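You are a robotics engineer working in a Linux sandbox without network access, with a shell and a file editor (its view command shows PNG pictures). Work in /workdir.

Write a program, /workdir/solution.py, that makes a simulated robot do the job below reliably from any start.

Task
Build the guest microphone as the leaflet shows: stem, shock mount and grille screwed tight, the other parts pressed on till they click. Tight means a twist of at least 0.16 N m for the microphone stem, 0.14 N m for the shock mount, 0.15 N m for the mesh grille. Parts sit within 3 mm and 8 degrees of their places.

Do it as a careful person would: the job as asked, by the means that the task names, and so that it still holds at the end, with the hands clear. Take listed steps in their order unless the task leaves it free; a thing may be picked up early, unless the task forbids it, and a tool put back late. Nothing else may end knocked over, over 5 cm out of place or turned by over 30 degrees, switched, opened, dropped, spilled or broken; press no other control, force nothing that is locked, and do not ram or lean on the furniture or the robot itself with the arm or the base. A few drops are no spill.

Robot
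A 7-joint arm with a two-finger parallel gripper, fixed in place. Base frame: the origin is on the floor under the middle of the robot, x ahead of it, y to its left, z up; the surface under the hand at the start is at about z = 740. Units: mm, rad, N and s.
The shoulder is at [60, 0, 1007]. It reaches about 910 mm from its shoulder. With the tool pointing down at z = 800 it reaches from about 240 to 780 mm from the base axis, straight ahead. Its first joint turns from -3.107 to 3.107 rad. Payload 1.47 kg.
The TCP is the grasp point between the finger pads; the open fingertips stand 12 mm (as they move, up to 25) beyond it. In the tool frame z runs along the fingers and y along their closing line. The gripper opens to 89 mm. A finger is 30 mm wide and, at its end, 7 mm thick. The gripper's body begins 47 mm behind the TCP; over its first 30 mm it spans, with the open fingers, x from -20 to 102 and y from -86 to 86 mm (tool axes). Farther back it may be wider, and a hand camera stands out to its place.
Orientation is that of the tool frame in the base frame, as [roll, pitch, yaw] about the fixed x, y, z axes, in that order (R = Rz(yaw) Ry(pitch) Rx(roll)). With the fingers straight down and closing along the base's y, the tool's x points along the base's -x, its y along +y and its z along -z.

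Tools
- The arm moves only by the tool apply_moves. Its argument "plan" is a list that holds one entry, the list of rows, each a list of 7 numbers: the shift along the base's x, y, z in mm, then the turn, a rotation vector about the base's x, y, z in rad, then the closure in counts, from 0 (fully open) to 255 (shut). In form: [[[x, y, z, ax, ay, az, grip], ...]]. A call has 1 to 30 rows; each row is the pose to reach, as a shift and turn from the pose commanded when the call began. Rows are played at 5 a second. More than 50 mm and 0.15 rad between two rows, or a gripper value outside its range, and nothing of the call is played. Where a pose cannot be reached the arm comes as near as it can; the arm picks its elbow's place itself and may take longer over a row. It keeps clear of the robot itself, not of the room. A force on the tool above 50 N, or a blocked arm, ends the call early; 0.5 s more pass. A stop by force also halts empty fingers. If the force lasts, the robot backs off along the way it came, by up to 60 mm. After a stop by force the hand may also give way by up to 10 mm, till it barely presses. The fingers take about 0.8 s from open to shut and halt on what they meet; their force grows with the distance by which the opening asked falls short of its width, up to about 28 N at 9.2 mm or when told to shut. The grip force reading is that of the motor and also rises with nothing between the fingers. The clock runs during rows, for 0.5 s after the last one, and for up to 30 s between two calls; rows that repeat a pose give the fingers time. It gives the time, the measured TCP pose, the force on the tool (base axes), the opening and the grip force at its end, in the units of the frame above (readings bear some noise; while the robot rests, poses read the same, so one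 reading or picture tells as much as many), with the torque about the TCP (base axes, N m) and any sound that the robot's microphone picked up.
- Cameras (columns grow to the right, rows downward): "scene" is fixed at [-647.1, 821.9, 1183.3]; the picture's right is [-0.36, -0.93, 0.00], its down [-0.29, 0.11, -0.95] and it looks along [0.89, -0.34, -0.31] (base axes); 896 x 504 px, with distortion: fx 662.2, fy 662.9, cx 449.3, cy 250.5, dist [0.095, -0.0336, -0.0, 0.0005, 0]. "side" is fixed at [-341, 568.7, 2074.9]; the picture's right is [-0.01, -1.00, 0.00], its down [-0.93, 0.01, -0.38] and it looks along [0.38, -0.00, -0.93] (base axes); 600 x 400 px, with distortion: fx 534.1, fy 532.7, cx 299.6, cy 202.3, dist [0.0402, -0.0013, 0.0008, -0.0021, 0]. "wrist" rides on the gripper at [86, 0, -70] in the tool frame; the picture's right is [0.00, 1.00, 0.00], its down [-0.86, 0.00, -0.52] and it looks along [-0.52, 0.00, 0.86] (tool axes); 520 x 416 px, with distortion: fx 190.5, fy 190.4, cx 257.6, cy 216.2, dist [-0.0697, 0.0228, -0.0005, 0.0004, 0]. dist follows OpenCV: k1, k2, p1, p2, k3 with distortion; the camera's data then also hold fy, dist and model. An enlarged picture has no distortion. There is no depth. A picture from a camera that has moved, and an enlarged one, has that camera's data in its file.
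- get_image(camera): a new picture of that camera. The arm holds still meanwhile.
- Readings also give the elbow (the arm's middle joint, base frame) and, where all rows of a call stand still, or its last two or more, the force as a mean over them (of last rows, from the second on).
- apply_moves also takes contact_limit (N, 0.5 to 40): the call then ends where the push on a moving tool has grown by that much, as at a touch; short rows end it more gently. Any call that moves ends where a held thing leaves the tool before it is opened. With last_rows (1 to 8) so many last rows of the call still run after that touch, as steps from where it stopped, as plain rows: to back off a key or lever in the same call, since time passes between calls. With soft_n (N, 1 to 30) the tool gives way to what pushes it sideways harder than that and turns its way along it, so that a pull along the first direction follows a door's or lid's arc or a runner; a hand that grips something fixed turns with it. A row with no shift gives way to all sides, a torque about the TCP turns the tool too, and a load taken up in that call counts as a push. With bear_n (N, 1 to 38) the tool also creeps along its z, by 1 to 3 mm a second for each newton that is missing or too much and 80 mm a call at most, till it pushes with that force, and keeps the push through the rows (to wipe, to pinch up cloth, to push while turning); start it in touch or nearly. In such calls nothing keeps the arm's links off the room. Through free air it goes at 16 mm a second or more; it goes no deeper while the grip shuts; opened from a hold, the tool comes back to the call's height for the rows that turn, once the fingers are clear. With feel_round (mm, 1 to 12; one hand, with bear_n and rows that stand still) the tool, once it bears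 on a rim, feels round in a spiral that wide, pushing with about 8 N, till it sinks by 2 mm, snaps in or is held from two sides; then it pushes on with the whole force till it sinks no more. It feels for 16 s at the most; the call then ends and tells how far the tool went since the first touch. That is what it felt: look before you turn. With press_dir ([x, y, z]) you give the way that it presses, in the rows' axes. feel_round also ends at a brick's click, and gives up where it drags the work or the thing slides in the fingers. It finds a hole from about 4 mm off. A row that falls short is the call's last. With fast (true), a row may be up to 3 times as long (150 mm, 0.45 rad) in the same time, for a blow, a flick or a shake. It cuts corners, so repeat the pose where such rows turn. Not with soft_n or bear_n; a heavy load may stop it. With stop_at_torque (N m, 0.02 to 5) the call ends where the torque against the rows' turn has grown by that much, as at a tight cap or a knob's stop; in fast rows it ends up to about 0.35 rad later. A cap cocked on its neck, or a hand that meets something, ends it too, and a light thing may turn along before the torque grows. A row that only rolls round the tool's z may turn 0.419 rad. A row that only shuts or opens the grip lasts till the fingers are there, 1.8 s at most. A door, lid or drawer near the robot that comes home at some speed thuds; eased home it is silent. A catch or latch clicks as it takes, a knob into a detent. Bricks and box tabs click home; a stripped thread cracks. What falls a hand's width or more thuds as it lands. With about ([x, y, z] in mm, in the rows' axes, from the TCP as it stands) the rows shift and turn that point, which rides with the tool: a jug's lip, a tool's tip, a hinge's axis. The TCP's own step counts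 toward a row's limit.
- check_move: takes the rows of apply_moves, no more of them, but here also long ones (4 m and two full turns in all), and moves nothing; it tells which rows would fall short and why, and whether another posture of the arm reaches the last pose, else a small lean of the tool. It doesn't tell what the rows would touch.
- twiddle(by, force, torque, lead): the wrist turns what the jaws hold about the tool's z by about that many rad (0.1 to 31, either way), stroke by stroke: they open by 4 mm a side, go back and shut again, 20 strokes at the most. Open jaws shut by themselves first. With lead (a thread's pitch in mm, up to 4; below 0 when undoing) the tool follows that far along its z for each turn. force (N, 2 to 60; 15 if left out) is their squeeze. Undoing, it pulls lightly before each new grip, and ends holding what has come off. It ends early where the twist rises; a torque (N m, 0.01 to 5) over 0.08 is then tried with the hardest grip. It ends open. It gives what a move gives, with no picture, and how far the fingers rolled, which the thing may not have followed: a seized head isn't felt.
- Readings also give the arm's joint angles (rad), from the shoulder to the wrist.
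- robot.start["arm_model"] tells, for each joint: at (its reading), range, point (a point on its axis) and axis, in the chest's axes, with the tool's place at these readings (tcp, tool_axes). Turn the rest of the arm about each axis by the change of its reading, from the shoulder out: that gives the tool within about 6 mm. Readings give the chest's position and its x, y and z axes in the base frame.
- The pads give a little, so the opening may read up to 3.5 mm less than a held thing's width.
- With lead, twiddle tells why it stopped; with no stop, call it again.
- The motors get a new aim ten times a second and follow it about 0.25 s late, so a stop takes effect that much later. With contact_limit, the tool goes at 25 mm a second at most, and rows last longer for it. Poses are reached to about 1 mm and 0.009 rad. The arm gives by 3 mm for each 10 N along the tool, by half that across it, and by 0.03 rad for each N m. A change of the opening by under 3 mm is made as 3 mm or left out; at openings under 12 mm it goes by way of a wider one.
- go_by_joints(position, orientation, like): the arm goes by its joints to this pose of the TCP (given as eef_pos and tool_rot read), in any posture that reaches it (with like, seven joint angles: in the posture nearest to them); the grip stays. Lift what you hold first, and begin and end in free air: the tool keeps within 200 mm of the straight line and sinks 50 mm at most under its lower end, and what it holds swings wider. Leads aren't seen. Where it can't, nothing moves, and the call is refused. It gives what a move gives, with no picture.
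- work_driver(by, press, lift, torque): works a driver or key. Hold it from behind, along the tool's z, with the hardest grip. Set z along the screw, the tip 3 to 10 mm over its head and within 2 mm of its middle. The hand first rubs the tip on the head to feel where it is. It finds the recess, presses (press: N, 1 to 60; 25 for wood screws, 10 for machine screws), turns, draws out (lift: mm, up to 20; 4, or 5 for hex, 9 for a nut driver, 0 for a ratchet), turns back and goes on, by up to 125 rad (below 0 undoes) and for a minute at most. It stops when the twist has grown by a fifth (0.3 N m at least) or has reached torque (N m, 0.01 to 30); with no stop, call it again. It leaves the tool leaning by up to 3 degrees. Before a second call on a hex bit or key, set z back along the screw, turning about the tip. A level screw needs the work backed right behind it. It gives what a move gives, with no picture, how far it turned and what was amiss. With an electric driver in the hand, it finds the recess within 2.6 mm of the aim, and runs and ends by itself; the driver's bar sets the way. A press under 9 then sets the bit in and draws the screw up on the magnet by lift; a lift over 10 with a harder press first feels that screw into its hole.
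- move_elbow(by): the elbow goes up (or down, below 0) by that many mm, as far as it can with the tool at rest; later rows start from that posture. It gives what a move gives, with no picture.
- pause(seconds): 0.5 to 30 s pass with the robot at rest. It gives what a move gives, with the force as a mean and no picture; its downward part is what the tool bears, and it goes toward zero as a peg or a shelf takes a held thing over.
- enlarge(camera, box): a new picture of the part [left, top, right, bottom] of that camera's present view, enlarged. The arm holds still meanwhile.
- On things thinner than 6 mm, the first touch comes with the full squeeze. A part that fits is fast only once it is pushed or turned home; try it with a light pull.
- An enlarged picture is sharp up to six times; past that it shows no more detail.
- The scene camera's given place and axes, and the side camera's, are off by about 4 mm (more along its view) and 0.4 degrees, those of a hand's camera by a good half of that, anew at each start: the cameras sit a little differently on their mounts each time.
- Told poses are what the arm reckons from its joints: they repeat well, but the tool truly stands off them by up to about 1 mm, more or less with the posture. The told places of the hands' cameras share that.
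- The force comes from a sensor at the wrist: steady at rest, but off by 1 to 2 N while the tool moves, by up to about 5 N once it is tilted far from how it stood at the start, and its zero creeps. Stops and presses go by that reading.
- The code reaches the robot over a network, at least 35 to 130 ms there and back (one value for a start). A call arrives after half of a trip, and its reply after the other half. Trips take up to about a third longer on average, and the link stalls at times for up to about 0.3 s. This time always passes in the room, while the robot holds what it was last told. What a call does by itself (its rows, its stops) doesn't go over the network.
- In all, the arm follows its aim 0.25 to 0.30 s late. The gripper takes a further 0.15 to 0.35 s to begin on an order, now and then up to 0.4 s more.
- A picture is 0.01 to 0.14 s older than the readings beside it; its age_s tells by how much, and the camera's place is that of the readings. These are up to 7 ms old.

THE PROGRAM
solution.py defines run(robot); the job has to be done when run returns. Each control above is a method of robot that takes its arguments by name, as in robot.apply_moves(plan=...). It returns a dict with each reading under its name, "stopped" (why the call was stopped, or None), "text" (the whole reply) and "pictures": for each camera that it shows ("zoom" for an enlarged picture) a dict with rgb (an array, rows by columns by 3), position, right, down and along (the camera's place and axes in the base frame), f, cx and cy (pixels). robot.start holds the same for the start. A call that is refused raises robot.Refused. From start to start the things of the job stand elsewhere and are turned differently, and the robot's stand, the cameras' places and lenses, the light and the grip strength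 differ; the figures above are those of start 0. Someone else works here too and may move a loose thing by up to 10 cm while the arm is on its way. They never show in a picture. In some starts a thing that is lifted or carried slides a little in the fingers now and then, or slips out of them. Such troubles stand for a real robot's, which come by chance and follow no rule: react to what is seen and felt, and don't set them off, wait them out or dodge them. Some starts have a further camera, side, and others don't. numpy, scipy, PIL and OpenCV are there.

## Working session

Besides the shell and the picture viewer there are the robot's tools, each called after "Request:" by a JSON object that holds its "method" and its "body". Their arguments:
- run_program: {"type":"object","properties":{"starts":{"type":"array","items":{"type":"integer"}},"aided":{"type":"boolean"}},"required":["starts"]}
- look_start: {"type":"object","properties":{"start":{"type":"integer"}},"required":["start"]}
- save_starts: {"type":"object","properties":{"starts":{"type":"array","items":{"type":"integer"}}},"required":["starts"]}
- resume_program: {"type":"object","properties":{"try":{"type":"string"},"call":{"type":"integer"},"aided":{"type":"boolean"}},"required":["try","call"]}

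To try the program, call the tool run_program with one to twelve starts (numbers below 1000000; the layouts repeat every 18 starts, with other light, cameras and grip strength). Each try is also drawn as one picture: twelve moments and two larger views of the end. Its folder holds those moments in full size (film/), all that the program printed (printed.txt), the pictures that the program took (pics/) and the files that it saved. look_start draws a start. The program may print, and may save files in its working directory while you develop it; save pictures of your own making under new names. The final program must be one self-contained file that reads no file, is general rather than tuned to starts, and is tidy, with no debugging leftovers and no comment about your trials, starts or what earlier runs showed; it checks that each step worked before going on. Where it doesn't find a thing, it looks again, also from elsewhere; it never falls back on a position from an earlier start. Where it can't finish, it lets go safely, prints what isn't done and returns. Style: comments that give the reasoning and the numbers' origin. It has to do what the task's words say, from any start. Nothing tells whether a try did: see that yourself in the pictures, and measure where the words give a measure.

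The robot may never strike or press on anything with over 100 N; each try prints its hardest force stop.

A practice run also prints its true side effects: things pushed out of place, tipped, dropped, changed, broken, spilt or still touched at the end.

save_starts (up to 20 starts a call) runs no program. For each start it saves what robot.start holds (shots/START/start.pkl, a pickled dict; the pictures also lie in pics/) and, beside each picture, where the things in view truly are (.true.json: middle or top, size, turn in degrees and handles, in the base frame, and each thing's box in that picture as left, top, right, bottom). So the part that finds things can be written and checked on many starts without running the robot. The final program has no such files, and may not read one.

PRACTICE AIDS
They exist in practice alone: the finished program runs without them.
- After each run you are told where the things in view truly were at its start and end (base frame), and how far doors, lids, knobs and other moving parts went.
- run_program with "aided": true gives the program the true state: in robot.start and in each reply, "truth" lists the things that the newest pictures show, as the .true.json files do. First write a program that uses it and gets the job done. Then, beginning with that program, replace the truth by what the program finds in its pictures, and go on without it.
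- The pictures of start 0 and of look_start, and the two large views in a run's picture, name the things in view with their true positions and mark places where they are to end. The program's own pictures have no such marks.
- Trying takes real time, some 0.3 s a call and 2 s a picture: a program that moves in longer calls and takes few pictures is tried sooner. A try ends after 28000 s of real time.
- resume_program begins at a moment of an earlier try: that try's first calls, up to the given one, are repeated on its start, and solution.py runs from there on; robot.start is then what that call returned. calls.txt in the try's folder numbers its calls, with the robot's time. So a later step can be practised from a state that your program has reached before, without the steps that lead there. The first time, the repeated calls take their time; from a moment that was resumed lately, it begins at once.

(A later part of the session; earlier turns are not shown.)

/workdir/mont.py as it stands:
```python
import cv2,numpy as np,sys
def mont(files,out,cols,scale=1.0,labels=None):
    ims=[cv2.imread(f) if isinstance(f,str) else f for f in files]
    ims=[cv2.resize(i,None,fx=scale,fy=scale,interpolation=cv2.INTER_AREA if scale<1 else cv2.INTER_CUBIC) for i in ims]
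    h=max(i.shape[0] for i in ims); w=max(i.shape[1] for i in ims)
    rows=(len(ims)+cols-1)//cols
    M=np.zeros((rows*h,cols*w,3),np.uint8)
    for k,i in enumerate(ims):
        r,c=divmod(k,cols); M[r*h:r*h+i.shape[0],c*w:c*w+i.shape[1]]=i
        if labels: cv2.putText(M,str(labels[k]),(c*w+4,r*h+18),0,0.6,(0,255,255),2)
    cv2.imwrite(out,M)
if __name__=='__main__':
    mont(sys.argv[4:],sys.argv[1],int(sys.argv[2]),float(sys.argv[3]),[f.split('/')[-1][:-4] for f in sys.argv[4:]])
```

Request:
{"method": "run_program", "body": {"starts": [0,11,2,3,4,5,7,9], "aided": true}}

```text
start 0: the program ran to its end; ended at 865 s after 557 calls; force stops 0; side effects: none; picture: runs/024_start0/film.png
truly, at the start (base frame, mm): microphone stem middle [41.0, 680.0, 759.0], turned -1.0 degrees; shock mount middle [-55.0, 522.0, 765.0], turned -155.0 degrees; microphone body middle [64.0, 468.0, 767.0], turned 21.0 degrees; microphone capsule middle [233.0, 404.0, 757.0], turned -137.0 degrees; mesh grille middle [377.0, 409.0, 769.0], turned -71.0 degrees; foam cover middle [268.0, 308.0, 775.0], turned 138.0 degrees; pop screen middle [4.0, 739.0, 857.0], turned -45.0 degrees; green work board middle [138.0, 534.0, 751.0], turned -45.0 degrees; microphone foot middle [166.0, 562.0, 763.0], turned -45.0 degrees
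truly, at the end (base frame, mm): microphone stem middle [188.0, 544.0, 799.0], turned 4.0 degrees; shock mount middle [188.0, 544.0, 846.0], turned 153.0 degrees; microphone body middle [188.0, 544.0, 890.0], turned -5.0 degrees; microphone capsule middle [188.0, 544.0, 940.0], turned -126.0 degrees; mesh grille middle [377.0, 410.0, 769.0], turned -71.0 degrees; foam cover middle [268.0, 308.0, 775.0], turned 138.0 degrees; pop screen middle [3.0, 740.0, 857.0], turned -45.0 degrees; microphone foot middle [169.0, 565.0, 763.0], turned -47.0 degrees; green work board middle [138.0, 535.0, 751.0], turned -45.0 degrees; guest microphone leaflet middle [358.0, 812.0, 873.0], turned -50.0 degrees
microphone capsule: the arm fell short of its aim
microphone capsule: it did not click
microphone capsule: it did not click
microphone capsule: it did not click
microphone capsule: it did not click
microphone capsule: it did not click
microphone capsule: it did not click
microphone capsule: it did not click
microphone capsule: it did not click
microphone capsule: it did not click
microphone capsule: it did not click
microphone capsule: it did not click
Stopped: the microphone capsule could not be put on.
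Not done: microphone capsule, mesh grille, foam cover, pop screen.

start 11: the program ran to its end; ended at 772 s after 528 calls; force stops 0; side effects: none; picture: runs/024_start11/film.png
truly, at the start (base frame, mm): microphone stem middle [366.0, 98.0, 759.0], turned 115.0 degrees; shock mount middle [325.0, 308.0, 768.0], turned 18.0 degrees; microphone body middle [438.0, -56.0, 767.0], turned -46.0 degrees; microphone capsule middle [302.0, 102.0, 757.0], turned 140.0 degrees; mesh grille middle [528.0, -114.0, 769.0], turned -18.0 degrees; foam cover middle [400.0, -174.0, 775.0], turned 100.0 degrees; pop screen middle [475.0, 320.0, 857.0], turned -90.0 degrees; microphone foot middle [465.0, 80.0, 763.0], turned -90.0 degrees; green work board middle [425.0, 80.0, 751.0], turned -90.0 degrees
truly, at the end (base frame, mm): microphone stem middle [466.0, 52.0, 799.0], turned -48.0 degrees; shock mount middle [466.0, 52.0, 846.0], turned -20.0 degrees; microphone body middle [466.0, 52.0, 890.0], turned 113.0 degrees; microphone capsule middle [466.0, 52.0, 940.0], turned 117.0 degrees; mesh grille middle [528.0, -114.0, 769.0], turned -18.0 degrees; foam cover middle [400.0, -174.0, 775.0], turned 100.0 degrees; pop screen middle [475.0, 320.0, 857.0], turned -90.0 degrees; microphone foot middle [466.0, 80.0, 763.0], turned -90.0 degrees; green work board middle [425.0, 80.0, 751.0], turned -90.0 degrees; guest microphone leaflet middle [711.0, 100.0, 873.0], turned -79.0 degrees
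microphone capsule: the arm fell short of its aim
microphone capsule: it did not click
microphone capsule: it did not click
microphone capsule: it did not click
microphone capsule: it did not click
microphone capsule: it did not click
microphone capsule: it did not click
microphone capsule: it did not click
microphone capsule: it did not click
microphone capsule: it did not click
microphone capsule: it did not click
microphone capsule: it did not click
Stopped: the microphone capsule could not be put on.
Not done: microphone capsule, mesh grille, foam cover, pop screen.

start 2: the program ran to its end; ended at 802 s after 508 calls; force stops 0; side effects: none; picture: runs/024_start2/film.png
truly, at the start (base frame, mm): microphone stem middle [90.0, 581.0, 759.0], turned -156.0 degrees; shock mount middle [138.0, 675.0, 768.0], turned -45.0 degrees; microphone body middle [166.0, 445.0, 767.0], turned 3.0 degrees; microphone capsule middle [281.0, 634.0, 757.0], turned 155.0 degrees; mesh grille middle [473.0, 350.0, 763.0], turned 81.0 degrees; foam cover middle [310.0, 257.0, 775.0], turned -60.0 degrees; pop screen middle [74.0, 739.0, 857.0], turned -45.0 degrees; green work board middle [209.0, 534.0, 751.0], turned -45.0 degrees; microphone foot middle [237.0, 562.0, 763.0], turned -45.0 degrees
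truly, at the end (base frame, mm): microphone stem middle [258.0, 543.0, 799.0], turned -6.0 degrees; shock mount middle [258.0, 543.0, 846.0], turned -40.0 degrees; microphone body middle [258.0, 543.0, 890.0], turned -155.0 degrees; microphone capsule middle [282.0, 634.0, 757.0], turned 155.0 degrees; mesh grille middle [473.0, 350.0, 763.0], turned 81.0 degrees; foam cover middle [310.0, 258.0, 775.0], turned -60.0 degrees; pop screen middle [75.0, 739.0, 857.0], turned -45.0 degrees; microphone foot middle [238.0, 563.0, 763.0], turned -45.0 degrees; green work board middle [209.0, 534.0, 751.0], turned -45.0 degrees; guest microphone leaflet middle [458.0, 763.0, 873.0], turned -38.0 degrees
microphone body: the arm fell short of its aim
microphone body: it did not click
microphone body: it did not click
microphone body: it did not click
microphone body: it did not click
microphone body: it did not click
microphone body: it did not click
microphone body: it did not click
microphone body: it did not click
microphone body: it did not click
microphone body: it did not click
microphone body: it did not click
Stopped: the microphone body could not be put on.
Not done: microphone body, microphone capsule, mesh grille, foam cover, pop screen.

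start 3: the program ran to its end; ended at 1124 s after 736 calls; force stops 0; side effects: none; picture: runs/024_start3/film.png
truly, at the start (base frame, mm): microphone stem middle [396.0, 270.0, 759.0], turned 80.0 degrees; shock mount middle [576.0, 239.0, 762.0], turned 143.0 degrees; microphone body middle [305.0, -65.0, 767.0], turned 132.0 degrees; microphone capsule middle [406.0, 21.0, 757.0], turned -45.0 degrees; mesh grille middle [539.0, -133.0, 769.0], turned -156.0 degrees; foam cover middle [374.0, -149.0, 775.0], turned 165.0 degrees; pop screen middle [475.0, 370.0, 857.0], turned -90.0 degrees; microphone foot middle [465.0, 130.0, 763.0], turned -90.0 degrees; green work board middle [425.0, 130.0, 751.0], turned -90.0 degrees; guest microphone leaflet middle [748.0, 149.0, 873.0], turned -85.0 degrees
truly, at the end (base frame, mm): microphone stem middle [465.0, 102.0, 799.0], turned -50.0 degrees; shock mount middle [465.0, 102.0, 846.0], turned 137.0 degrees; microphone body middle [465.0, 102.0, 890.0], turned -124.0 degrees; microphone capsule middle [465.0, 102.0, 940.0], turned -42.0 degrees; mesh grille middle [465.0, 102.0, 945.0], turned -118.0 degrees; foam cover middle [465.0, 102.0, 954.0], turned 89.0 degrees; pop screen middle [475.0, 370.0, 857.0], turned -90.0 degrees; microphone foot middle [465.0, 130.0, 763.0], turned -90.0 degrees; green work board middle [425.0, 130.0, 751.0], turned -90.0 degrees; guest microphone leaflet middle [748.0, 149.0, 873.0], turned -85.0 degrees
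microphone capsule: the arm fell short of its aim
foam cover: it has shifted in the fingers
foam cover: it is not to be seen on its place
foam cover: it has shifted in the fingers
foam cover: it is not to be seen on its place
foam cover: it is nowhere in sight
foam cover: it is no longer where it was
foam cover: the pads no longer feel it
foam cover: it did not click
foam cover: it did not click
foam cover: it did not click
foam cover: it did not click
foam cover: it did not click
Stopped: the foam cover could not be put on.
Not done: foam cover, pop screen.

start 4: the program ran to its end; ended at 887 s after 567 calls; force stops 0; side effects: none; picture: runs/024_start4/film.png
truly, at the start (base frame, mm): microphone stem middle [394.0, 494.0, 759.0], turned 27.0 degrees; shock mount middle [320.0, 505.0, 768.0], turned -105.0 degrees; microphone body middle [526.0, 117.0, 767.0], turned 13.0 degrees; microphone capsule middle [564.0, 336.0, 754.0], turned 123.0 degrees; mesh grille middle [331.0, 70.0, 769.0], turned 84.0 degrees; foam cover middle [291.0, -9.0, 773.0], turned -53.0 degrees; pop screen middle [475.0, 520.0, 857.0], turned -90.0 degrees; microphone foot middle [465.0, 280.0, 763.0], turned -90.0 degrees; green work board middle [425.0, 280.0, 751.0], turned -90.0 degrees; guest microphone leaflet middle [760.0, 305.0, 873.0], turned -77.0 degrees
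truly, at the end (base frame, mm): microphone stem middle [465.0, 252.0, 799.0], turned 111.0 degrees; shock mount middle [465.0, 252.0, 846.0], turned -128.0 degrees; microphone body middle [465.0, 252.0, 890.0], turned 114.0 degrees; microphone capsule middle [465.0, 252.0, 940.0], turned 120.0 degrees; mesh grille middle [331.0, 70.0, 769.0], turned 84.0 degrees; foam cover middle [291.0, -9.0, 773.0], turned -53.0 degrees; pop screen middle [475.0, 520.0, 857.0], turned -90.0 degrees; microphone foot middle [465.0, 280.0, 763.0], turned -91.0 degrees; green work board middle [425.0, 280.0, 751.0], turned -90.0 degrees; guest microphone leaflet middle [760.0, 305.0, 873.0], turned -77.0 degrees
microphone capsule: the arm fell short of its aim
microphone capsule: it did not click
microphone capsule: it did not click
microphone capsule: it did not click
microphone capsule: it did not click
microphone capsule: it did not click
microphone capsule: it did not click
microphone capsule: it did not click
microphone capsule: it did not click
microphone capsule: it did not click
microphone capsule: it did not click
microphone capsule: it did not click
Stopped: the microphone capsule could not be put on.
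Not done: microphone capsule, mesh grille, foam cover, pop screen.

start 5: the program ran to its end; ended at 841 s after 558 calls; force stops 0; side effects: none; picture: runs/024_start5/film.png
truly, at the start (base frame, mm): microphone stem middle [186.0, 542.0, 759.0], turned 117.0 degrees; shock mount middle [262.0, 687.0, 762.0], turned -179.0 degrees; microphone body middle [414.0, 340.0, 767.0], turned 112.0 degrees; microphone capsule middle [308.0, 359.0, 757.0], turned 145.0 degrees; mesh grille middle [528.0, 429.0, 763.0], turned -42.0 degrees; foam cover middle [346.0, 192.0, 773.0], turned 68.0 degrees; pop screen middle [145.0, 668.0, 857.0], turned -45.0 degrees; green work board middle [279.0, 463.0, 751.0], turned -45.0 degrees; microphone foot middle [308.0, 491.0, 763.0], turned -45.0 degrees
truly, at the end (base frame, mm): microphone stem middle [328.0, 472.0, 799.0], turned -173.0 degrees; shock mount middle [328.0, 472.0, 846.0], turned 174.0 degrees; microphone body middle [328.0, 472.0, 890.0], turned -18.0 degrees; microphone capsule middle [328.0, 472.0, 940.0], turned 124.0 degrees; mesh grille middle [528.0, 429.0, 763.0], turned -42.0 degrees; foam cover middle [346.0, 192.0, 773.0], turned 68.0 degrees; pop screen middle [145.0, 669.0, 857.0], turned -45.0 degrees; microphone foot middle [308.0, 492.0, 763.0], turned -45.0 degrees; green work board middle [279.0, 463.0, 751.0], turned -45.0 degrees; guest microphone leaflet middle [507.0, 683.0, 873.0], turned -49.0 degrees
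microphone capsule: the fingers closed to 0 mm instead of on it
microphone capsule: the arm fell short of its aim
microphone capsule: it did not click
microphone capsule: it did not click
microphone capsule: it did not click
microphone capsule: it did not click
microphone capsule: it did not click
microphone capsule: it did not click
microphone capsule: it did not click
microphone capsule: it did not click
microphone capsule: it did not click
microphone capsule: it did not click
Stopped: the microphone capsule could not be put on.
Not done: microphone capsule, mesh grille, foam cover, pop screen.

start 7: the program ran to its end; ended at 925 s after 606 calls; force stops 0; side effects: none; picture: runs/024_start7/film.png
truly, at the start (base frame, mm): microphone stem middle [54.0, 640.0, 759.0], turned -18.0 degrees; shock mount middle [138.0, 675.0, 768.0], turned -45.0 degrees; microphone body middle [126.0, 432.0, 767.0], turned -24.0 degrees; microphone capsule middle [322.0, 463.0, 757.0], turned 2.0 degrees; mesh grille middle [446.0, 374.0, 769.0], turned 105.0 degrees; foam cover middle [303.0, 350.0, 775.0], turned -60.0 degrees; pop screen middle [74.0, 739.0, 857.0], turned -45.0 degrees; microphone foot middle [237.0, 562.0, 763.0], turned -45.0 degrees; green work board middle [209.0, 534.0, 751.0], turned -45.0 degrees; guest microphone leaflet middle [416.0, 772.0, 873.0], turned -51.0 degrees
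truly, at the end (base frame, mm): microphone stem middle [257.0, 541.0, 799.0], turned 171.0 degrees; shock mount middle [257.0, 541.0, 846.0], turned -40.0 degrees; microphone body middle [257.0, 541.0, 890.0], turned -150.0 degrees; microphone capsule middle [257.0, 541.0, 940.0], turned 24.0 degrees; mesh grille middle [257.0, 541.0, 945.0], turned 149.0 degrees; foam cover middle [257.0, 541.0, 954.0], turned -28.0 degrees; pop screen middle [205.0, 597.0, 876.0], turned -47.0 degrees; microphone foot middle [238.0, 562.0, 763.0], turned -47.0 degrees; green work board middle [208.0, 534.0, 751.0], turned -45.0 degrees; guest microphone leaflet middle [416.0, 772.0, 873.0], turned -51.0 degrees
microphone stem: it did not go on
microphone stem: it did not go on
microphone body: it slipped out of the fingers
microphone capsule: the arm fell short of its aim
foam cover: it has shifted in the fingers
foam cover: it is not to be seen on its place
foam cover: it is no longer where it was
pop screen: it did not go on
The microphone is built.

start 9: the program ran to its end; ended at 787 s after 516 calls; force stops 0; side effects: none; picture: runs/024_start9/film.png
truly, at the start (base frame, mm): microphone stem middle [163.0, 629.0, 759.0], turned 32.0 degrees; shock mount middle [229.0, 709.0, 766.0], turned 174.0 degrees; microphone body middle [324.0, 396.0, 767.0], turned 15.0 degrees; microphone capsule middle [232.0, 294.0, 751.0], turned -44.0 degrees; mesh grille middle [494.0, 392.0, 769.0], turned 177.0 degrees; foam cover middle [350.0, 223.0, 775.0], turned 102.0 degrees; pop screen middle [110.0, 704.0, 857.0], turned -45.0 degrees; microphone foot middle [272.0, 527.0, 763.0], turned -45.0 degrees; green work board middle [244.0, 499.0,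 751.0], turned -45.0 degrees
truly, at the end (base frame, mm): microphone stem middle [292.0, 509.0, 799.0], turned -147.0 degrees; shock mount middle [292.0, 509.0, 846.0], turned 119.0 degrees; microphone body middle [292.0, 509.0, 890.0], turned -151.0 degrees; microphone capsule middle [232.0, 294.0, 751.0], turned -44.0 degrees; mesh grille middle [494.0, 393.0, 769.0], turned 177.0 degrees; foam cover middle [350.0, 223.0, 775.0], turned 102.0 degrees; pop screen middle [110.0, 704.0, 857.0], turned -45.0 degrees; microphone foot middle [272.0, 528.0, 763.0], turned -45.0 degrees; green work board middle [244.0, 499.0, 751.0], turned -45.0 degrees; guest microphone leaflet middle [517.0, 729.0, 873.0], turned -62.0 degrees
microphone body: the arm fell short of its aim
microphone body: it did not click
microphone body: it did not click
microphone body: it did not click
microphone body: it did not click
microphone body: it did not click
microphone body: it did not click
microphone body: it did not click
microphone body: it did not click
microphone body: it did not click
microphone body: it did not click
microphone body: it did not click
Stopped: the microphone body could not be put on.
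Not done: microphone body, microphone capsule, mesh grille, foam cover, pop screen.
```

```bash
cd /workdir; cat > lg.sh <<'E'
#!/bin/bash
# lg.sh run start-pattern nlines [occurrence]
awk -v p="$2" -v n="$3" -v o="${4:-1}" '$0~p{c++; if(c==o) f=1} f{print; if(++k>=n) exit}' /workdir/runs/$1/log.txt | sed -E 's/ q=\[[^]]*\]//; s/ +/ /g; s/; the commanded.*//; s/the force on the tool changed by as much as was asked/TOUCH/; s/\[ /[/g; s/\. / /g; s/-0 /0 /g; s/microphone //g' | cut -c1-${W:-190}
E
chmod +x lg.sh; ./lg.sh 024_start0 "^press microphone capsule" 12; ./lg.sh 024_start2 "^press microphone body" 10; ./lg.sh 024_start7 "^press microphone body" 10
```

```text
press capsule cpu=45
 #273 t=444.8 n=7 [0 0 0 0 0 0 255.] {'bear_n': 6, 'soft_n': 1} -> [188.0, 542.3, 959.0] w=22.8 F=[-0.7, 0.0, 6.4] Mz=0.0 
 #274 t=446.9 n=7 [0 0 0 0 0 0 255.] {'bear_n': 11, 'soft_n': 1} -> [188.0, 542.5, 958.9] w=22.8 F=[-0.4, 0.0, 10.0] Mz=0.0 
 #275 t=448.9 n=7 [0 0 0 0 0 0 255.] {'bear_n': 16, 'soft_n': 1} -> [188.0, 542.7, 958.8] w=22.8 F=[-0.4, -0.7, 16.4] Mz=0.0 
 #276 t=451.0 n=7 [0 0 0 0 0 0 255.] {'bear_n': 21, 'soft_n': 1} -> [187.7, 542.5, 957.7] w=22.8 F=[-1.0, -0.5, 20.2] Mz=-0.02 snap 
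 #277 t=453.2 n=8 [0 0 0 0 0 0 255.] {'soft_n': 1} -> [187.7, 542.5, 957.8] w=22.8 F=[-0.9, -0.6, 20.2] Mz=-0.03 
 #278 t=454.9 n=1 [0 0 0 0 0 0 160.45] -> [187.8, 542.8, 957.5] w=32.9 F=[0.2, 0.3, -0.1] Mz=-0.01 
 #279 t=456.4 n=4 [-0.44 -0.99 69.99 0 0 0 160.45] -> [187.4, 537.3, 1012.0] w=32.9 F=[0.2, 0.4, -0.1] Mz=-0.01 
SETBACK in press: the arm fell short of its aim
SETBACK in advance: the arm fell short of its aim
back_off cpu=45
 #280 t=457.8 n=1 [0 0 0 0 0 0 126.35] -> [187.4, 537.4, 1011.9] w=44.9 F=[0.2, 0.4, -0.1] Mz=-0.01 
press body cpu=44
 #223 t=375.7 n=7 [0 0 0 0 0 0 255.] {'bear_n': 6, 'soft_n': 1} -> [248.7, 535.5, 907.5] w=41.2 F=[-2.7, 3.1, 2.1] Mz=-0.27 
 #224 t=377.7 n=7 [0 0 0 0 0 0 255.] {'bear_n': 11, 'soft_n': 1} -> [248.3, 535.9, 907.4] w=41.2 F=[-2.3, 1.5, 8.9] Mz=-0.26 
 #225 t=379.7 n=7 [0 0 0 0 0 0 255.] {'bear_n': 16, 'soft_n': 1} -> [248.2, 535.9, 907.2] w=41.2 F=[-1.9, 1.5, 12.9] Mz=-0.23 
 #226 t=381.7 n=7 [0 0 0 0 0 0 255.] {'bear_n': 21, 'soft_n': 1} -> [247.8, 535.7, 906.2] w=41.2 F=[-1.9, 0.8, 18.2] Mz=-0.26 snap 
 #227 t=383.9 n=8 [0 0 0 0 0 0 255.] {'soft_n': 1} -> [247.8, 535.7, 906.2] w=41.2 F=[-1.8, 0.9, 18.4] Mz=-0.26 
 #228 t=386.2 n=1 [0 0 0 0 0 0 106.01] -> [247.8, 535.6, 906.3] w=52.1 F=[-1.3, 1.8, -2.9] Mz=-0.29 
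 #229 t=387.6 n=4 [-53.34 -36.57 26.79 0 0 0 106.01] -> [194.7, 494.1, 916.9] w=52.1 F=[-1.2, 1.8, -2.9] Mz=-0.27 
SETBACK in press: the arm fell short of its aim
SETBACK in advance: the arm fell short of its aim
press body cpu=67
 #305 t=515.5 n=7 [0 0 0 0 0 0 255.] {'bear_n': 6, 'soft_n': 1} -> [269.2, 528.6, 910.2] w=41.5 F=[-0.6, 0.9, 3.1] Mz=0.07 
 #306 t=517.5 n=7 [0 0 0 0 0 0 255.] {'bear_n': 11, 'soft_n': 1} -> [269.5, 528.5, 910.0] w=41.5 F=[-0.8, 0.5, 9.1] Mz=0.05 
 #307 t=519.5 n=7 [0 0 0 0 0 0 255.] {'bear_n': 16, 'soft_n': 1} -> [269.6, 528.4, 909.8] w=41.5 F=[-0.5, 0.6, 13.5] Mz=0.08 
 #308 t=521.6 n=7 [0 0 0 0 0 0 255.] {'bear_n': 21, 'soft_n': 1} -> [269.0, 528.5, 908.6] w=41.5 F=[-0.4, 2.0, 17.4] Mz=0.14 snap 
 #309 t=523.9 n=8 [0 0 0 0 0 0 255.] {'soft_n': 1} -> [269.0, 528.5, 908.6] w=41.5 F=[-0.7, 2.0, 17.5] Mz=0.11 
 #310 t=525.9 n=1 [0 0 0 0 0 0 106.01] -> [268.9, 528.5, 908.6] w=52.3 F=[-0.5, 1.0, 0.5] Mz=0.04 
 #311 t=527.4 n=4 [45.35 -45.17 28.34 0 0 0 106.01] -> [314.3, 480.7, 925.7] w=52.3 F=[-0.4, 1.2, 0.4] Mz=0.06 
 check True 0.67 pic 312 body c=[255.4 540.9 890.3] tilt=0.5 err=[-1.6 -0.1 0.3] true tilt=0
advance capsule cpu=67
```

```bash
cd /workdir; ./lg.sh 024_start7 "^advance pop screen" 90
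```

```text
advance pop screen cpu=87
inspect pop screen cpu=87
 #555 t=858.5 n=6 [-142.84 87.59 -29.73 0.01 -0.01 -0.26 255 ] -> [113.1, 628.7, 1047.2] w=0.0 F=[-0.4, 1.1, 0.5] Mz=0.0 
 #558 t=863.7 n=21 [-30.64 20.76 2.07 0.15 -0.47 2.27 255 ] -> [83.4, 648.9, 1049.3] w=0.0 F=[-0.4, 1.2, 0.4] Mz=-0.03 
 #559 t=865.2 n=4 [-6.4 -2.13 0.71 0.04 -0.13 0.29 255 ] -> [76.7, 647.1, 1049.5] w=0.0 F=[-0.2, 1.1, 0.6] Mz=-0.01 
 #562 t=867.6 n=7 [114.45 -40.52 -25.07 -0.02 -0.23 0.47 255 ] -> [191.5, 606.5, 1025.6] w=0.0 F=[-0.3, 1.3, 0.7] Mz=-0.02 
 inspect True 0.90 pop screen c=[72.7 738.3 857.4] tilt=0.1 err=[-1.3 -0.7 0.4] true tilt=0 yaw=-44.7/-45.0
pick pop screen cpu=89
approach pop screen cpu=89
 #564 t=871.1 n=1 [0 0 0 0 0 0 186.24] -> [191.2, 606.4, 1025.3] w=24.0 F=[-0.5, 1.3, 0.6] Mz=-0.03 
 #566 t=873.1 n=6 [-147.91 102.53 -1.24 -0.13 -0.42 0.16 186.24] -> [42.9, 709.0, 1023.5] w=24.0 F=[0.0, 1.3, 0.3] Mz=-0.05 
 approach slant=30 lean=30 hold=[103 0 191.17]
 check True 0.79 pic 567 pop screen c=[72.8 737.7 857.4] tilt=0.0 err=[-1.2 -1.3 0.4] true tilt=0 yaw=-44.8/-45.0
 #568 t=874.5 n=3 [4.28 2.72 -8.12 0 0 0 186.24] -> [47.7, 711.3, 1015.7] w=24.0 F=[-0.5, 1.5, 0.2] Mz=-0.09 
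 #569 t=877.3 n=3 [18.49 19.64 -47.07 0 0 0 186.24] {'contact_limit': 3.5} -> [65.7, 731.2, 968.9] w=24.0 F=[0.1, 1.2, 0.6] Mz=-0.05 
 #570 t=878.5 n=3 [2.6 1.87 -5.46 0 0 0 186.24] {'contact_limit': 3.5} -> [69.1, 733.1, 962.9] w=24.0 F=[-0.2, 1.2, 0.6] Mz=-0.06 
 #571 t=880.0 n=1 [0 0 0 0 0 0 255.] -> [68.0, 733.5, 962.9] w=7.7 F=[-0.2, 1.1, 0.6] Mz=-0.04 
 #572 t=881.4 n=4 [0 0 6 0 0 0 255.] {'contact_limit': 6} -> [68.2, 733.6, 969.0] w=7.7 F=[-0.3, 1.2, 0.0] Mz=-0.06 
 #573 t=883.5 n=2 [-0.2 -0.1 33.9 0 0 0 255 ] {'contact_limit': 8} -> [68.0, 732.7, 1003.0] w=7.7 F=[-0.1, 1.2, -0.1] Mz=-0.06 
insert pop screen cpu=90
 #575 t=884.7 n=1 [0] {'by': 80} -> [68.2, 732.7, 1002.8] w=7.7 F=[-0.2, 1.2, 0.1] Mz=-0.06 
 #576 t=888.1 n=10 [131.44 -140.03 38.72 0 0 -0.05 255 ] -> [198.6, 593.8, 1041.5] w=7.7 F=[-0.4, 1.3, 0.2] Mz=-0.07 
 hold True H0=0.74 H1=0.74 pic 577 moved [0.05 -0.76 0.19 0.03 -0.12 -0.09] pop screen c=[203.3 597.2 935.8] tilt=0.1 err=[-1.7 -0.8 -0.2] true tilt=0 yaw=-47.1/-47.0 tool err [1.7 0.6 -0.7]
 check True 0.65 pic 579 foot c=[236.4 561.4 763 ] tilt=0.0 err=[-1.6 -0.6 0 ] true tilt=0 yaw=-46.7/-47.0
 check True 0.87 pic 577 foot c=[236.4 561.5 763 ] tilt=0.0 err=[-1.6 -0.5 0 ] true tilt=0 yaw=-46.7/-47.0
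 #580 t=890.5 n=3 [0.26 -1.01 -32.78 0 0 0.01 255 ] -> [199.4, 592.7, 1008.4] w=7.7 F=[-0.3, 1.3, 0.2] Mz=-0.06 
 hold True H0=0.76 H1=0.76 pic 581 moved [0.1 -0.18 0.04 0.08 -0.01 -0.03] pop screen c=[204.1 596.1 902.6] tilt=0.2 err=[-0.9 -0.9 -0.4] true tilt=0 yaw=-46.7/-47.0 tool err [1.3 0 -0.3]
 check True 0.86 pic 581 foot c=[236.6 561.3 763 ] tilt=0.0 err=[-1.4 -0.7 0 ] true tilt=0 yaw=-46.7/-47.0
 #583 t=893.5 n=3 [-0.2 -0.14 -8.59 0 0 0 255 ] -> [200.2, 592.0, 1001.1] w=7.7 F=[-0.4, 1.3, 0.1] Mz=-0.07 
 #584 t=894.7 n=3 [-1 0.56 -1.29 0 0 0 255 ] -> [198.4, 592.8, 999.0] w=7.7 F=[-0.3, 1.2, 0.1] Mz=-0.06 
 #585 t=896.4 n=15 [0.8 -0.24 -21.69 0 -0.01 0 255 ] {'contact_limit': 3.5} -> [198.5, 593.1, 997.1] w=7.7 F=[-0.5, 1.4, 1.2] Mz=-0.06 stopped in row 5: TOUCH
SETBACK in insert: it did not go on
SETBACK in advance: it did not go on
back_off cpu=92
 #586 t=897.8 n=4 [0 0 6 0 0 0 255.] {'contact_limit': 6} -> [199.0, 592.3, 1003.6] w=7.7 F=[-0.4, 1.2, 0.1] Mz=-0.07 
 #587 t=899.8 n=2 [-0.5 0.8 33.5 0 0 0 255 ] {'contact_limit': 8} -> [197.3, 593.2, 1036.6] w=7.7 F=[-0.3, 1.2, 0.1] Mz=-0.08 
advance pop screen cpu=92
insert pop screen cpu=92
 #589 t=901.3 n=3 [1.9 -0.64 5.21 0 -0.01 0 255 ] -> [200.0, 593.1, 1041.8] w=7.7 F=[-0.3, 1.3, 0.0] Mz=-0.07 
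 hold True H0=0.73 H1=0.74 pic 590 moved [-0.12 0.44 -0.05 -0.08 0.02 0.03] pop screen c=[204.9 597.4 936.1] tilt=0.3 err=[-1.1 -1.6 0.1] true tilt=0 yaw=-46.7/-47.0 tool err [1.6 -0.4 -1.1]
 check True 0.65 pic 592 foot c=[236.7 561.4 763 ] tilt=0.0 err=[-1.3 -0.6 0 ] true tilt=0 yaw=-46.6/-47.0
 check True 0.88 pic 590 foot c=[236.6 561.5 763 ] tilt=0.0 err=[-1.4 -0.5 0 ] true tilt=0 yaw=-46.6/-47.0
 #593 t=903.7 n=3 [-0.91 -0.65 -33.1 0 0 0 255 ] -> [199.2, 592.3, 1008.6] w=7.7 F=[-0.6, 1.2, 0.1] Mz=-0.07 
 hold True H0=0.77 H1=0.76 pic 594 moved [0.57 -0.32 0.14 0.01 0 0.02] pop screen c=[203.5 595.5 902.5] tilt=0.1 err=[-1.5 -1.5 -0.5] true tilt=0 yaw=-46.7/-47.0 tool err [2.1 -0.1 -0.6]
 check True 0.85 pic 594 foot c=[236.3 561 763 ] tilt=0.0 err=[-1.7 -1 0 ] true tilt=0 yaw=-46.6/-47.0
 #596 t=905.8 n=3 [-0.26 0.23 -8.49 0 0 0 255 ] -> [198.8, 592.5, 1000.3] w=7.7 F=[-0.3, 1.0, 0.0] Mz=-0.05 
 #597 t=907.1 n=3 [0.14 0.03 -0.19 0 0 0 255 ] -> [198.8, 592.5, 999.8] w=7.7 F=[-0.6, 1.1, 0.0] Mz=-0.07 
 #598 t=910.8 n=15 [0.14 0.03 -22.19 0 0 0 255 ] {'contact_limit': 3.5} -> [198.7, 592.5, 982.6] w=7.7 F=[-0.5, 1.3, 1.2] Mz=-0.07 stopped in row 15: TOUCH
 inserted over_seat=1.0
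press pop screen cpu=93
 #599 t=912.8 n=7 [0 0 0 0 0 0 255.] {'bear_n': 6, 'soft_n': 1} -> [198.3, 593.1, 982.3] w=7.7 F=[-0.6, 0.2, 6.0] Mz=-0.06 
 #600 t=914.9 n=7 [0 0 0 0 0 0 255.] {'bear_n': 11, 'soft_n': 1} -> [198.2, 592.9, 982.2] w=7.7 F=[-0.7, 0.8, 9.9] Mz=-0.09 
 #601 t=916.9 n=7 [0 0 0 0 0 0 255.] {'bear_n': 16, 'soft_n': 1} -> [198.2, 592.4, 981.2] w=7.7 F=[-0.4, -1.3, 14.1] Mz=-0.08 snap 
 #602 t=919.2 n=8 [0 0 0 0 0 0 255.] {'soft_n': 1} -> [198.2, 592.4, 981.2] w=7.7 F=[-0.3, -1.2, 14.1] Mz=-0.1 
 #603 t=921.3 n=1 [0 0 0 0 0 0 203.43] -> [198.8, 591.4, 980.9] w=18.0 F=[-0.5, 1.2, 0.3] Mz=-0.07 
 #604 t=922.8 n=4 [-25.15 -24.38 60.61 0 0 0 203.43] -> [172.7, 566.1, 1029.6] w=18.0 F=[-0.4, 1.3, 0.3] Mz=-0.07 
 check True 0.76 pic 605 pop screen c=[203.7 595.8 875.2] tilt=0.1 err=[-1.3 -1.2 -0.8] true tilt=0 yaw=-46.6/-47.0
retire cpu=93
 #606 t=925.2 n=2 [0 0 40 0 0 0 203.43] {'contact_limit': 10} -> [173.3, 565.7, 1069.5] w=18.0 F=[-0.5, 1.3, 0.3] Mz=-0.07 
END calls=606 real=906 cpu=93
```

```bash
cd /workdir; W=170 ./lg.sh 024_start3 "^approach foam" 400 | grep -vE "^ #.*\] -> .*Mz=[-0-9.]+ *$|^advance|SETBACK in advance|^pick|^inspect| spot |^ = " | head -90
```

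```text
approach foam cover cpu=49
 approach slant=0 lean=0 hold=[0 0 51.23]
 check True 0.63 pic 353 foam cover c=[373.2 -148.7 773.2] tilt=0.5 err=[-0.8 0.3 -1.8] true tilt=0
 #355 t=555.8 n=3 [0.27 -0.4 -54.1 0 0 0 42.98] {'contact_limit': 3.5} -> [373.2, -149.1, 801.6] w=73.9 F=[-0.2, -0.3, 0.4] Mz=-0.01 
 #356 t=557.1 n=3 [0.22 0.31 -5.8 -0.01 0 0 42.98] {'contact_limit': 3.5} -> [373.5, -148.3, 795.8] w=73.9 F=[0.0, -0.1, 0.4] Mz=-0.01 
 #358 t=560.0 n=4 [0 0 6 0 0 0 111.74] {'contact_limit': 6} -> [373.6, -148.6, 801.6] w=50.9 F=[-0.2, -0.4, 0.3] Mz=-0.02 
 #359 t=562.1 n=2 [-0.1 0.2 34.7 0 0 0 111.74] {'contact_limit': 8} -> [373.8, -148.6, 837.2] w=50.6 F=[-0.3, -0.1, 0.2] Mz=-0.02 
insert foam cover cpu=50
 hold True H0=0.28 H1=0.50 pic 362 moved [-9.76 0.22 11.36 -0.03 -14.9 0 ] foam cover c=[461.9 99.8 1029.3] tilt=15.2 err=[-2.1 -1.2 -13.7] true tilt=0 tool err [-2.1 -1 
 check True 0.67 pic 364 foot c=[462.2 129.2 763 ] tilt=0.0 err=[-2.8 -0.8 0 ] true tilt=0 yaw=-90.7/-90.0
 check True 0.47 pic 362 mesh grille c=[463.1 101.6 944.5] tilt=0.0 err=[-1.9 -0.4 -0.5] true tilt=0
SETBACK in insert: it has shifted in the fingers
back_off cpu=52
 hold True H0=0.42 H1=0.46 pic 365 moved [-0.17 0.05 -0.14 -0.01 0 0 ] foam cover c=[461.8 99.6 1029.5] tilt=15.2 err=[-2.2 -1.4 -13.5] true tilt=0 tool err [-2.3 -1 13.6
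 #366 t=570.0 n=4 [0 0 6 0 0 0 111.74] {'contact_limit': 6} -> [463.1, 101.4, 1070.6] w=50.9 F=[0.2, -0.1, 0.0] Mz=-0.02 
 #367 t=572.0 n=2 [0.3 0.6 34.1 0 0 0 111.74] {'contact_limit': 8} -> [463.6, 102.1, 1104.6] w=50.6 F=[0.3, -0.2, -0.2] Mz=-0.01 
insert foam cover cpu=52
 hold True H0=0.41 H1=0.52 pic 370 moved [0.47 -0.17 0.38 0.03 0.03 0.01] foam cover c=[463.9 102 1041 ] tilt=0.3 err=[0.9 1 -14 ] true tilt=16 tool err [-2.3 0.1 13.9]
 check True 0.71 pic 372 foot c=[462.2 129.1 763 ] tilt=0.0 err=[-2.8 -0.9 0 ] true tilt=0 yaw=-90.6/-90.0
 check True 0.35 pic 370 mesh grille c=[462.1 101.5 944.5] tilt=0.0 err=[-2.9 -0.5 -0.5] true tilt=0
 hold True H0=0.40 H1=0.50 pic 374 moved [0.16 0.16 0.13 -0.02 0.02 -0.01] foam cover c=[461.1 102 1008.5] tilt=0.2 err=[0.1 1 -14.5] true tilt=15 tool err [-2.9 -0.6 14.
 check True 0.37 pic 374 mesh grille c=[462.1 101.6 944.5] tilt=0.0 err=[-2.9 -0.4 -0.5] true tilt=0
 #378 t=582.9 n=1 [0 0 0 0 0 0 97.42] -> [457.3, 96.0, 1034.6] w=54.4 F=[0.3, -0.1, 0.5] Mz=0.01 thud 
 #379 t=586.2 n=13 [0.61 -0.16 -12.85 0 0 0 97.42] {'contact_limit': 1.5} -> [458.3, 95.3, 1022.5] w=54.4 F=[0.4, 0.1, 0.5] Mz=0.01 
 inserted over_seat=2.0
press foam cover cpu=56
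 check False 0.03 pic 385 foam cover c=[462.1 101.6 955.1] tilt=0.0 err=[-147.9 -222.4 186.1] true tilt=90
SETBACK in press: it is not to be seen on its place
back_off cpu=56
 #387 t=596.7 n=3 [0.19 0.16 45 0 0 0 220.62] {'contact_limit': 10} -> [462.1, 101.6, 1123.0] w=12.2 F=[0.0, 0.1, -0.1] Mz=-0.02 
 inspect False 0.16 foam cover c=[462.1 101.6 955.1] tilt=0.0 err=[-147.9 -222.4 186.1] true tilt=90
survey cpu=58
 #398 t=607.6 n=1 [0] {'by': 80} -> [364.2, -38.1, 1119.3] w=12.2 F=[0.9, -0.4, 0.3] Mz=0.05 
 correction [-0.2 -1.56 -7.83 -4.9 -0.41 1.28]
 #415 t=639.8 n=1 [0] {'by': 80} -> [364.3, -40.2, 1060.4] w=12.2 F=[0.6, -0.4, 0.4] Mz=0.0 
 inspect True 1.13 foam cover c=[608.3 324.1 770.1] tilt=88.7 err=[-1.7 0.1 1.1] true tilt=90
approach foam cover cpu=81
 approach slant=90 lean=23 hold=[-42 0 16.23]
 check True 0.56 pic 427 foam cover c=[608.2 323.7 770.1] tilt=88.7 err=[-1.8 -0.3 1.1] true tilt=90
 #429 t=660.9 n=3 [11.54 -17.38 -49.81 0 0 0 42.98] {'contact_limit': 3.5} -> [615.7, 337.4, 790.8] w=73.9 F=[0.4, -0.6, 0.3] Mz=-0.04 
 #430 t=662.1 n=3 [0.78 -1.92 -5.35 0 0 0 42.98] {'contact_limit': 3.5} -> [615.7, 335.4, 785.2] w=73.9 F=[0.5, -0.5, 0.1] Mz=-0.04 
 #432 t=665.0 n=4 [0 0 6 0 0 0 111.74] {'contact_limit': 6} -> [616.8, 335.3, 791.6] w=50.9 F=[0.7, -0.6, 0.0] Mz=-0.05 
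 #433 t=667.1 n=2 [-1.2 0.5 34.4 0 0 0 111.74] {'contact_limit': 8} -> [615.2, 335.9, 826.4] w=50.9 F=[0.3, -0.3, 0.1] Mz=-0.05 
insert foam cover cpu=81
 hold True H0=0.28 H1=0.54 pic 437 moved [6.17 0.07 2.97 -0.01 20.19 -0.03] foam cover c=[464.3 108 1046 ] tilt=20.1 err=[3.3 8 3 ] true tilt=2 tool err [3 0 -8.7]
 check True nan pic 439 foot c=[462.4 129.6 763 ] tilt=0.0 err=[-2.6 -0.4 0 ] true tilt=0 yaw=-90.6/-90.0
 check True 0.39 pic 437 mesh grille c=[462.6 101.5 944.5] tilt=0.0 err=[-2.4 -0.5 -0.5] true tilt=0
SETBACK in insert: it has shifted in the fingers
back_off cpu=83
 hold True H0=0.49 H1=0.52 pic 440 moved [0.05 0.05 0.05 0 -0.01 -0.01] foam cover c=[464.3 108 1046.1] tilt=20.1 err=[3.3 8 3.1] true tilt=2 tool err [3 0.1 -8.6]
 #441 t=679.8 n=4 [0 0 6 0 0 0 111.74] {'contact_limit': 6} -> [468.3, 117.3, 1060.4] w=50.9 F=[0.2, 0.1, 0.0] Mz=-0.15 
 #442 t=681.9 n=2 [0 -0.1 34 0 0 0 111.74] {'contact_limit': 8} -> [468.3, 117.2, 1094.0] w=50.9 F=[0.0, 0.1, 0.1] Mz=-0.12 
insert foam cover cpu=83
 hold True H0=0.40 H1=0.42 pic 445 moved [0.18 0.16 0.19 -0.01 -0.05 -0.03] foam cover c=[462.9 101.5 1041.5] tilt=0.2 err=[-2.1 7.5 6.5] true tilt=22 tool err [3.4 0.7 -
 check True 0.50 pic 447 foot c=[461.8 129.6 763 ] tilt=0.0 err=[-3.2 -0.4 0 ] true tilt=0 yaw=-89.8/-90.0
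 check True 0.37 pic 445 mesh grille c=[461.9 102 944.5] tilt=0.0 err=[-3.1 0 -0.5] true tilt=0
 hold True H0=0.48 H1=0.52 pic 449 moved [0.27 0.15 0.3 -0.01 -0.05 -0.02] foam cover c=[461.9 101.7 1009.2] tilt=0.3 err=[-2.1 6.7 6.2] true tilt=20 tool err [3.5 0.7 -8
 check True 0.48 pic 449 mesh grille c=[461.9 102.1 944.5] tilt=0.0 err=[-3.1 0.1 -0.5] true tilt=0
 #454 t=693.9 n=13 [0.37 -0.31 -12.91 0 0 0 97.42] {'contact_limit': 1.5} -> [461.0, 109.5, 1008.9] w=54.7 F=[0.5, -0.2, -0.3] Mz=-0.14 stopped in row 4: TOUCH
 TRUTH foam cover [465.0, 94.0, 992.0] -> [465.0, 86.0, 985.0] tilt 29 at #455
 inserted over_seat=2.0
press foam cover cpu=86
 #459 t=699.6 n=1 [0] {'by': 80} -> [447.9, 174.1, 1034.1] w=0.0 F=[0.7, -0.4, 0.1] Mz=-0.17 
 check False 0.05 pic 461 foam cover c=[461.9 102.1 955.1] tilt=0.0 err=[-3.1 16.1 -29.9] true tilt=29
SETBACK in press: it is not to be seen on its place
back_off cpu=86
 #463 t=707.5 n=3 [-0.01 0.15 45 0 0 0 220.62] {'contact_limit': 10} -> [461.4, 102.0, 1123.8] w=12.2 F=[0.3, -0.4, 0.0] Mz=-0.03 
 #468 t=710.9 n=1 [0] {'by': 80} -> [425.3, 39.6, 1146.6] w=12.2 F=[0.5, -0.1, -0.2] Mz=-0.03 
 #472 t=717.2 n=1 [0] {'by': 80} -> [290.7, 192.9, 1123.6] w=12.2 F=[0.9, -0.2, 0.3] Mz=0.03 
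 inspect False 0.67 foam cover c=[461.9 102.1 955.1] tilt=0.0 err=[-3.1 16.1 -29.9] true tilt=29
survey cpu=88
 correction [-0.2 -1.56 -7.83 -4.9 -0.41 1.28]
 #495 t=750.0 n=1 [0] {'by': 80} -> [290.8, 192.6, 1123.8] w=12.2 F=[0.7, -0.1, 0.4] Mz=0.01 
 #499 t=756.2 n=1 [0] {'by': 80} -> [478.2, 34.5, 1180.5] w=12.2 F=[0.7, -0.4, 0.3] Mz=0.03 
 inspect False 0.65 foam cover c=[461.9 102.1 955.1] tilt=0.0 err=[-3.1 16.1 -29.9] true tilt=29
survey cpu=105
 correction [-0.2 -1.56 -7.83 -4.9 -0.41 1.28]
survey cpu=122
 #519 t=791.5 n=1 [0] {'by': 80} -> [363.4, -41.8, 1059.9] w=12.2 F=[0.5, -0.3, 0.1] Mz=-0.02 
 correction [-0.2 -1.56 -7.83 -4.9 -0.41 1.28]
back_off cpu=144
 #536 t=830.2 n=3 [-8.82 0.2 44.13 0 0 0 185.66] {'contact_limit': 10} -> [355.1, -41.3, 1104.3] w=24.0 F=[0.5, -0.1, 0.0] Mz=-0.02 
survey cpu=144
 correction [-0.2 -1.56 -7.83 -4.9 -0.41 1.28]
survey cpu=158
 correction [-0.2 -1.56 -7.83 -4.9 -0.41 1.28]
 inspect True 0.78 foam cover c=[462.1 93.1 989.9] tilt=5.6 err=[-2.9 7.1 4.9] true tilt=29
approach foam cover cpu=179
 approach slant=0 lean=6 hold=[0 0 51.23]
 check False 0.22 pic 581 foam cover c=[462.1 93.1 989.9] tilt=5.6 err=[-2.9 7.1 4.9] true tilt=29
```

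```bash
cd /workdir; python mont.py v/m.jpg 4 0.62 runs/024_start3/o/0362_hold.jpg runs/024_start3/o/0363_hold.jpg runs/024_start3/o/0437_hold.jpg runs/024_start3/o/0438_hold.jpg $(ls runs/024_start7/o/*hold.jpg | tail -22 | head -4) | tail -1; grep -n "did not click" runs/024_start3/log.txt | head -3; n=$(grep -n "did not click" runs/024_start3/log.txt | head -1 | cut -d: -f1); sed -n "$((n-32)),$((n))p" runs/024_start3/log.txt | sed -E 's/ q=\[[^]]*\]//; s/ +/ /g; s/; the commanded.*//' | cut -c1-170
```

```text
676:SETBACK in press: it did not click
677:SETBACK in advance: it did not click
701:SETBACK in press: it did not click
 #605 t=925.2 n=2 [ 0.2 0. 33.8 0. 0. 0. 111.74] {'contact_limit': 8} -> [462.3, 76.7, 1045.9] w=50.6 F=[0.3, 0.1, 0.3] Mz=0.02 
advance foam cover cpu=182
insert foam cover cpu=182
 #607 t=927.5 n=7 [ 1.94 24.99 17.43 -0.44 -0.01 0.36 111.74] -> [464.5, 101.9, 1063.2] w=50.6 F=[0.0, -0.7, 0.3] Mz=-0.01 
 hold True H0=0.33 H1=0.52 pic 608 moved [ 0.05 -0.02 0.08 0. -0.04 0. ] foam cover c=[ 462.2 102.2 1041.4] tilt=0.2 err=[-0.8 0.2 -2.6] true tilt=1 tool err [-0.9 -0.1 2
 check True 0.66 pic 610 microphone foot c=[462.2 130.1 763. ] tilt=0.0 err=[-2.8 0.1 0. ] true tilt=0 yaw=-90.8/-90.0
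 check True 0.49 pic 608 mesh grille c=[463.3 101.7 944.5] tilt=0.0 err=[-1.7 -0.3 -0.5] true tilt=0
 #611 t=931.2 n=3 [ 1.13 -0.64 -32.79 0. -0. -0.02 111.74] -> [465.2, 100.9, 1029.9] w=50.6 F=[-0.2, -0.3, 0.1] Mz=-0.02 
 hold True H0=0.32 H1=0.45 pic 612 moved [-0.03 0.01 -0.02 -0. -0.01 0. ] foam cover c=[ 462.8 101.3 1008.2] tilt=0.2 err=[-1.2 0.3 -2.8] true tilt=1 tool err [-1.2 -0.1 
 check True 0.45 pic 612 mesh grille c=[463.6 101.5 944.5] tilt=0.0 err=[-1.4 -0.5 -0.5] true tilt=0
 #614 t=934.8 n=3 [ 0.73 0.17 -8.51 -0. -0. -0. 111.74] -> [466.3, 101.0, 1020.7] w=50.6 F=[-0.1, -0.2, 0.2] Mz=-0.02 
 #615 t=936.1 n=3 [ -0.37 0.07 0.69 -0. -0. 0. 111.74] -> [466.1, 101.7, 1022.2] w=50.6 F=[0.2, -0.5, 0.1] Mz=-0.02 
 #616 t=937.3 n=1 [ 0. 0. 0. 0. 0. 0. 97.42] -> [466.0, 101.5, 1022.1] w=55.7 F=[-0.1, -0.5, 0.3] Mz=-0.02 
 #617 t=938.7 n=14 [ -0.07 -0.43 -13.71 -0.01 0. -0.01 97.42] {'contact_limit': 1.5} -> [465.8, 101.4, 1021.1] w=55.7 F=[-0.3, -0.6, 0.3] Mz=-0.02 stopped in row 4: the f
 TRUTH foam cover [465.0, 102.0, 993.0] -> [465.0, 102.0, 955.0] tilt 0 at #618
 #618 t=940.2 n=1 [ 0. 0. 0. 0. 0. 0. 60.17] -> [465.9, 101.5, 1021.3] w=67.5 F=[0.0, -0.5, 0.2] Mz=-0.02 
 #619 t=941.7 n=4 [-0.68 -0.18 70. 0. 0. 0. 60.17] -> [465.1, 101.4, 1091.7] w=67.5 F=[0.3, -0.6, 0.1] Mz=-0.02 
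 inserted over_seat=2.0
press foam cover cpu=186
 #620 t=943.5 n=1 [ 0. 0. 0. 0. 0. 0. 255.] -> [465.1, 101.3, 1091.7] w=0.0 F=[0.3, -0.7, 0.0] Mz=-0.02 
 #622 t=945.1 n=4 [ -1.47 0.19 -12.94 0. 0.01 -0.18 255. ] -> [464.0, 101.3, 1077.8] w=0.0 F=[0.1, -0.2, 0.2] Mz=-0.02 
 check True 0.83 pic 623 foam cover c=[464.1 101.4 954.2] tilt=0.2 err=[-0.9 -0.6 -0.8] true tilt=0
 #624 t=948.5 n=4 [ 0.05 0.19 -63.04 -0. -0. 0. 255. ] {'contact_limit': 3.5} -> [463.8, 101.1, 1015.5] w=0.0 F=[-0.3, -0.2, 0.4] Mz=-0.01 
 #625 t=951.0 n=9 [ 0.25 0.39 -12.77 0.01 0. 0. 255. ] {'contact_limit': 3.5} -> [463.8, 102.0, 1006.9] w=0.0 F=[-0.1, -0.7, 0.3] Mz=-0.02 snap stopped in row 9: the forc
 #626 t=953.1 n=7 [ 0. 0. 0. 0. 0. 0. 255.] {'bear_n': 6, 'soft_n': 1} -> [464.0, 101.7, 1006.2] w=0.0 F=[-0.6, -0.1, 5.0] Mz=-0.04 
 #627 t=955.2 n=7 [ 0. 0. 0. 0. 0. 0. 255.] {'bear_n': 11, 'soft_n': 1} -> [464.4, 102.1, 1006.2] w=0.0 F=[-0.2, -0.8, 10.6] Mz=-0.02 
 #628 t=957.2 n=7 [ 0. 0. 0. 0. 0. 0. 255.] {'bear_n': 16, 'soft_n': 1} -> [464.3, 101.9, 1006.1] w=0.0 F=[-0.5, -0.1, 14.9] Mz=-0.03 
 #629 t=959.3 n=7 [ 0. 0. 0. 0. 0. 0. 255.] {'bear_n': 21, 'soft_n': 1} -> [464.4, 101.9, 1006.0] w=0.0 F=[-1.2, -0.1, 20.8] Mz=-0.03 
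 #630 t=961.4 n=7 [ 0. 0. 0. 0. 0. 0. 255.] {'bear_n': 26, 'soft_n': 1} -> [464.4, 102.0, 1005.9] w=0.0 F=[-0.3, -0.4, 26.6] Mz=-0.02 
 #631 t=963.4 n=7 [ 0. 0. 0. 0. 0. 0. 255.] {'bear_n': 31, 'soft_n': 1} -> [464.3, 101.8, 1005.9] w=0.0 F=[-0.9, 0.1, 30.8] Mz=-0.03 
 #632 t=965.7 n=8 [ 0. 0. 0. 0. 0. 0. 255.] {'soft_n': 1} -> [460.8, 101.2, 1006.7] w=0.0 F=[0.0, -0.4, 0.8] Mz=-0.03 
 #633 t=967.2 n=4 [ 0. 0. 70. 0. 0. 0. 255.] -> [460.2, 101.5, 1076.3] w=0.0 F=[0.1, -0.4, 0.1] Mz=-0.02 
SETBACK in press: it did not click
```

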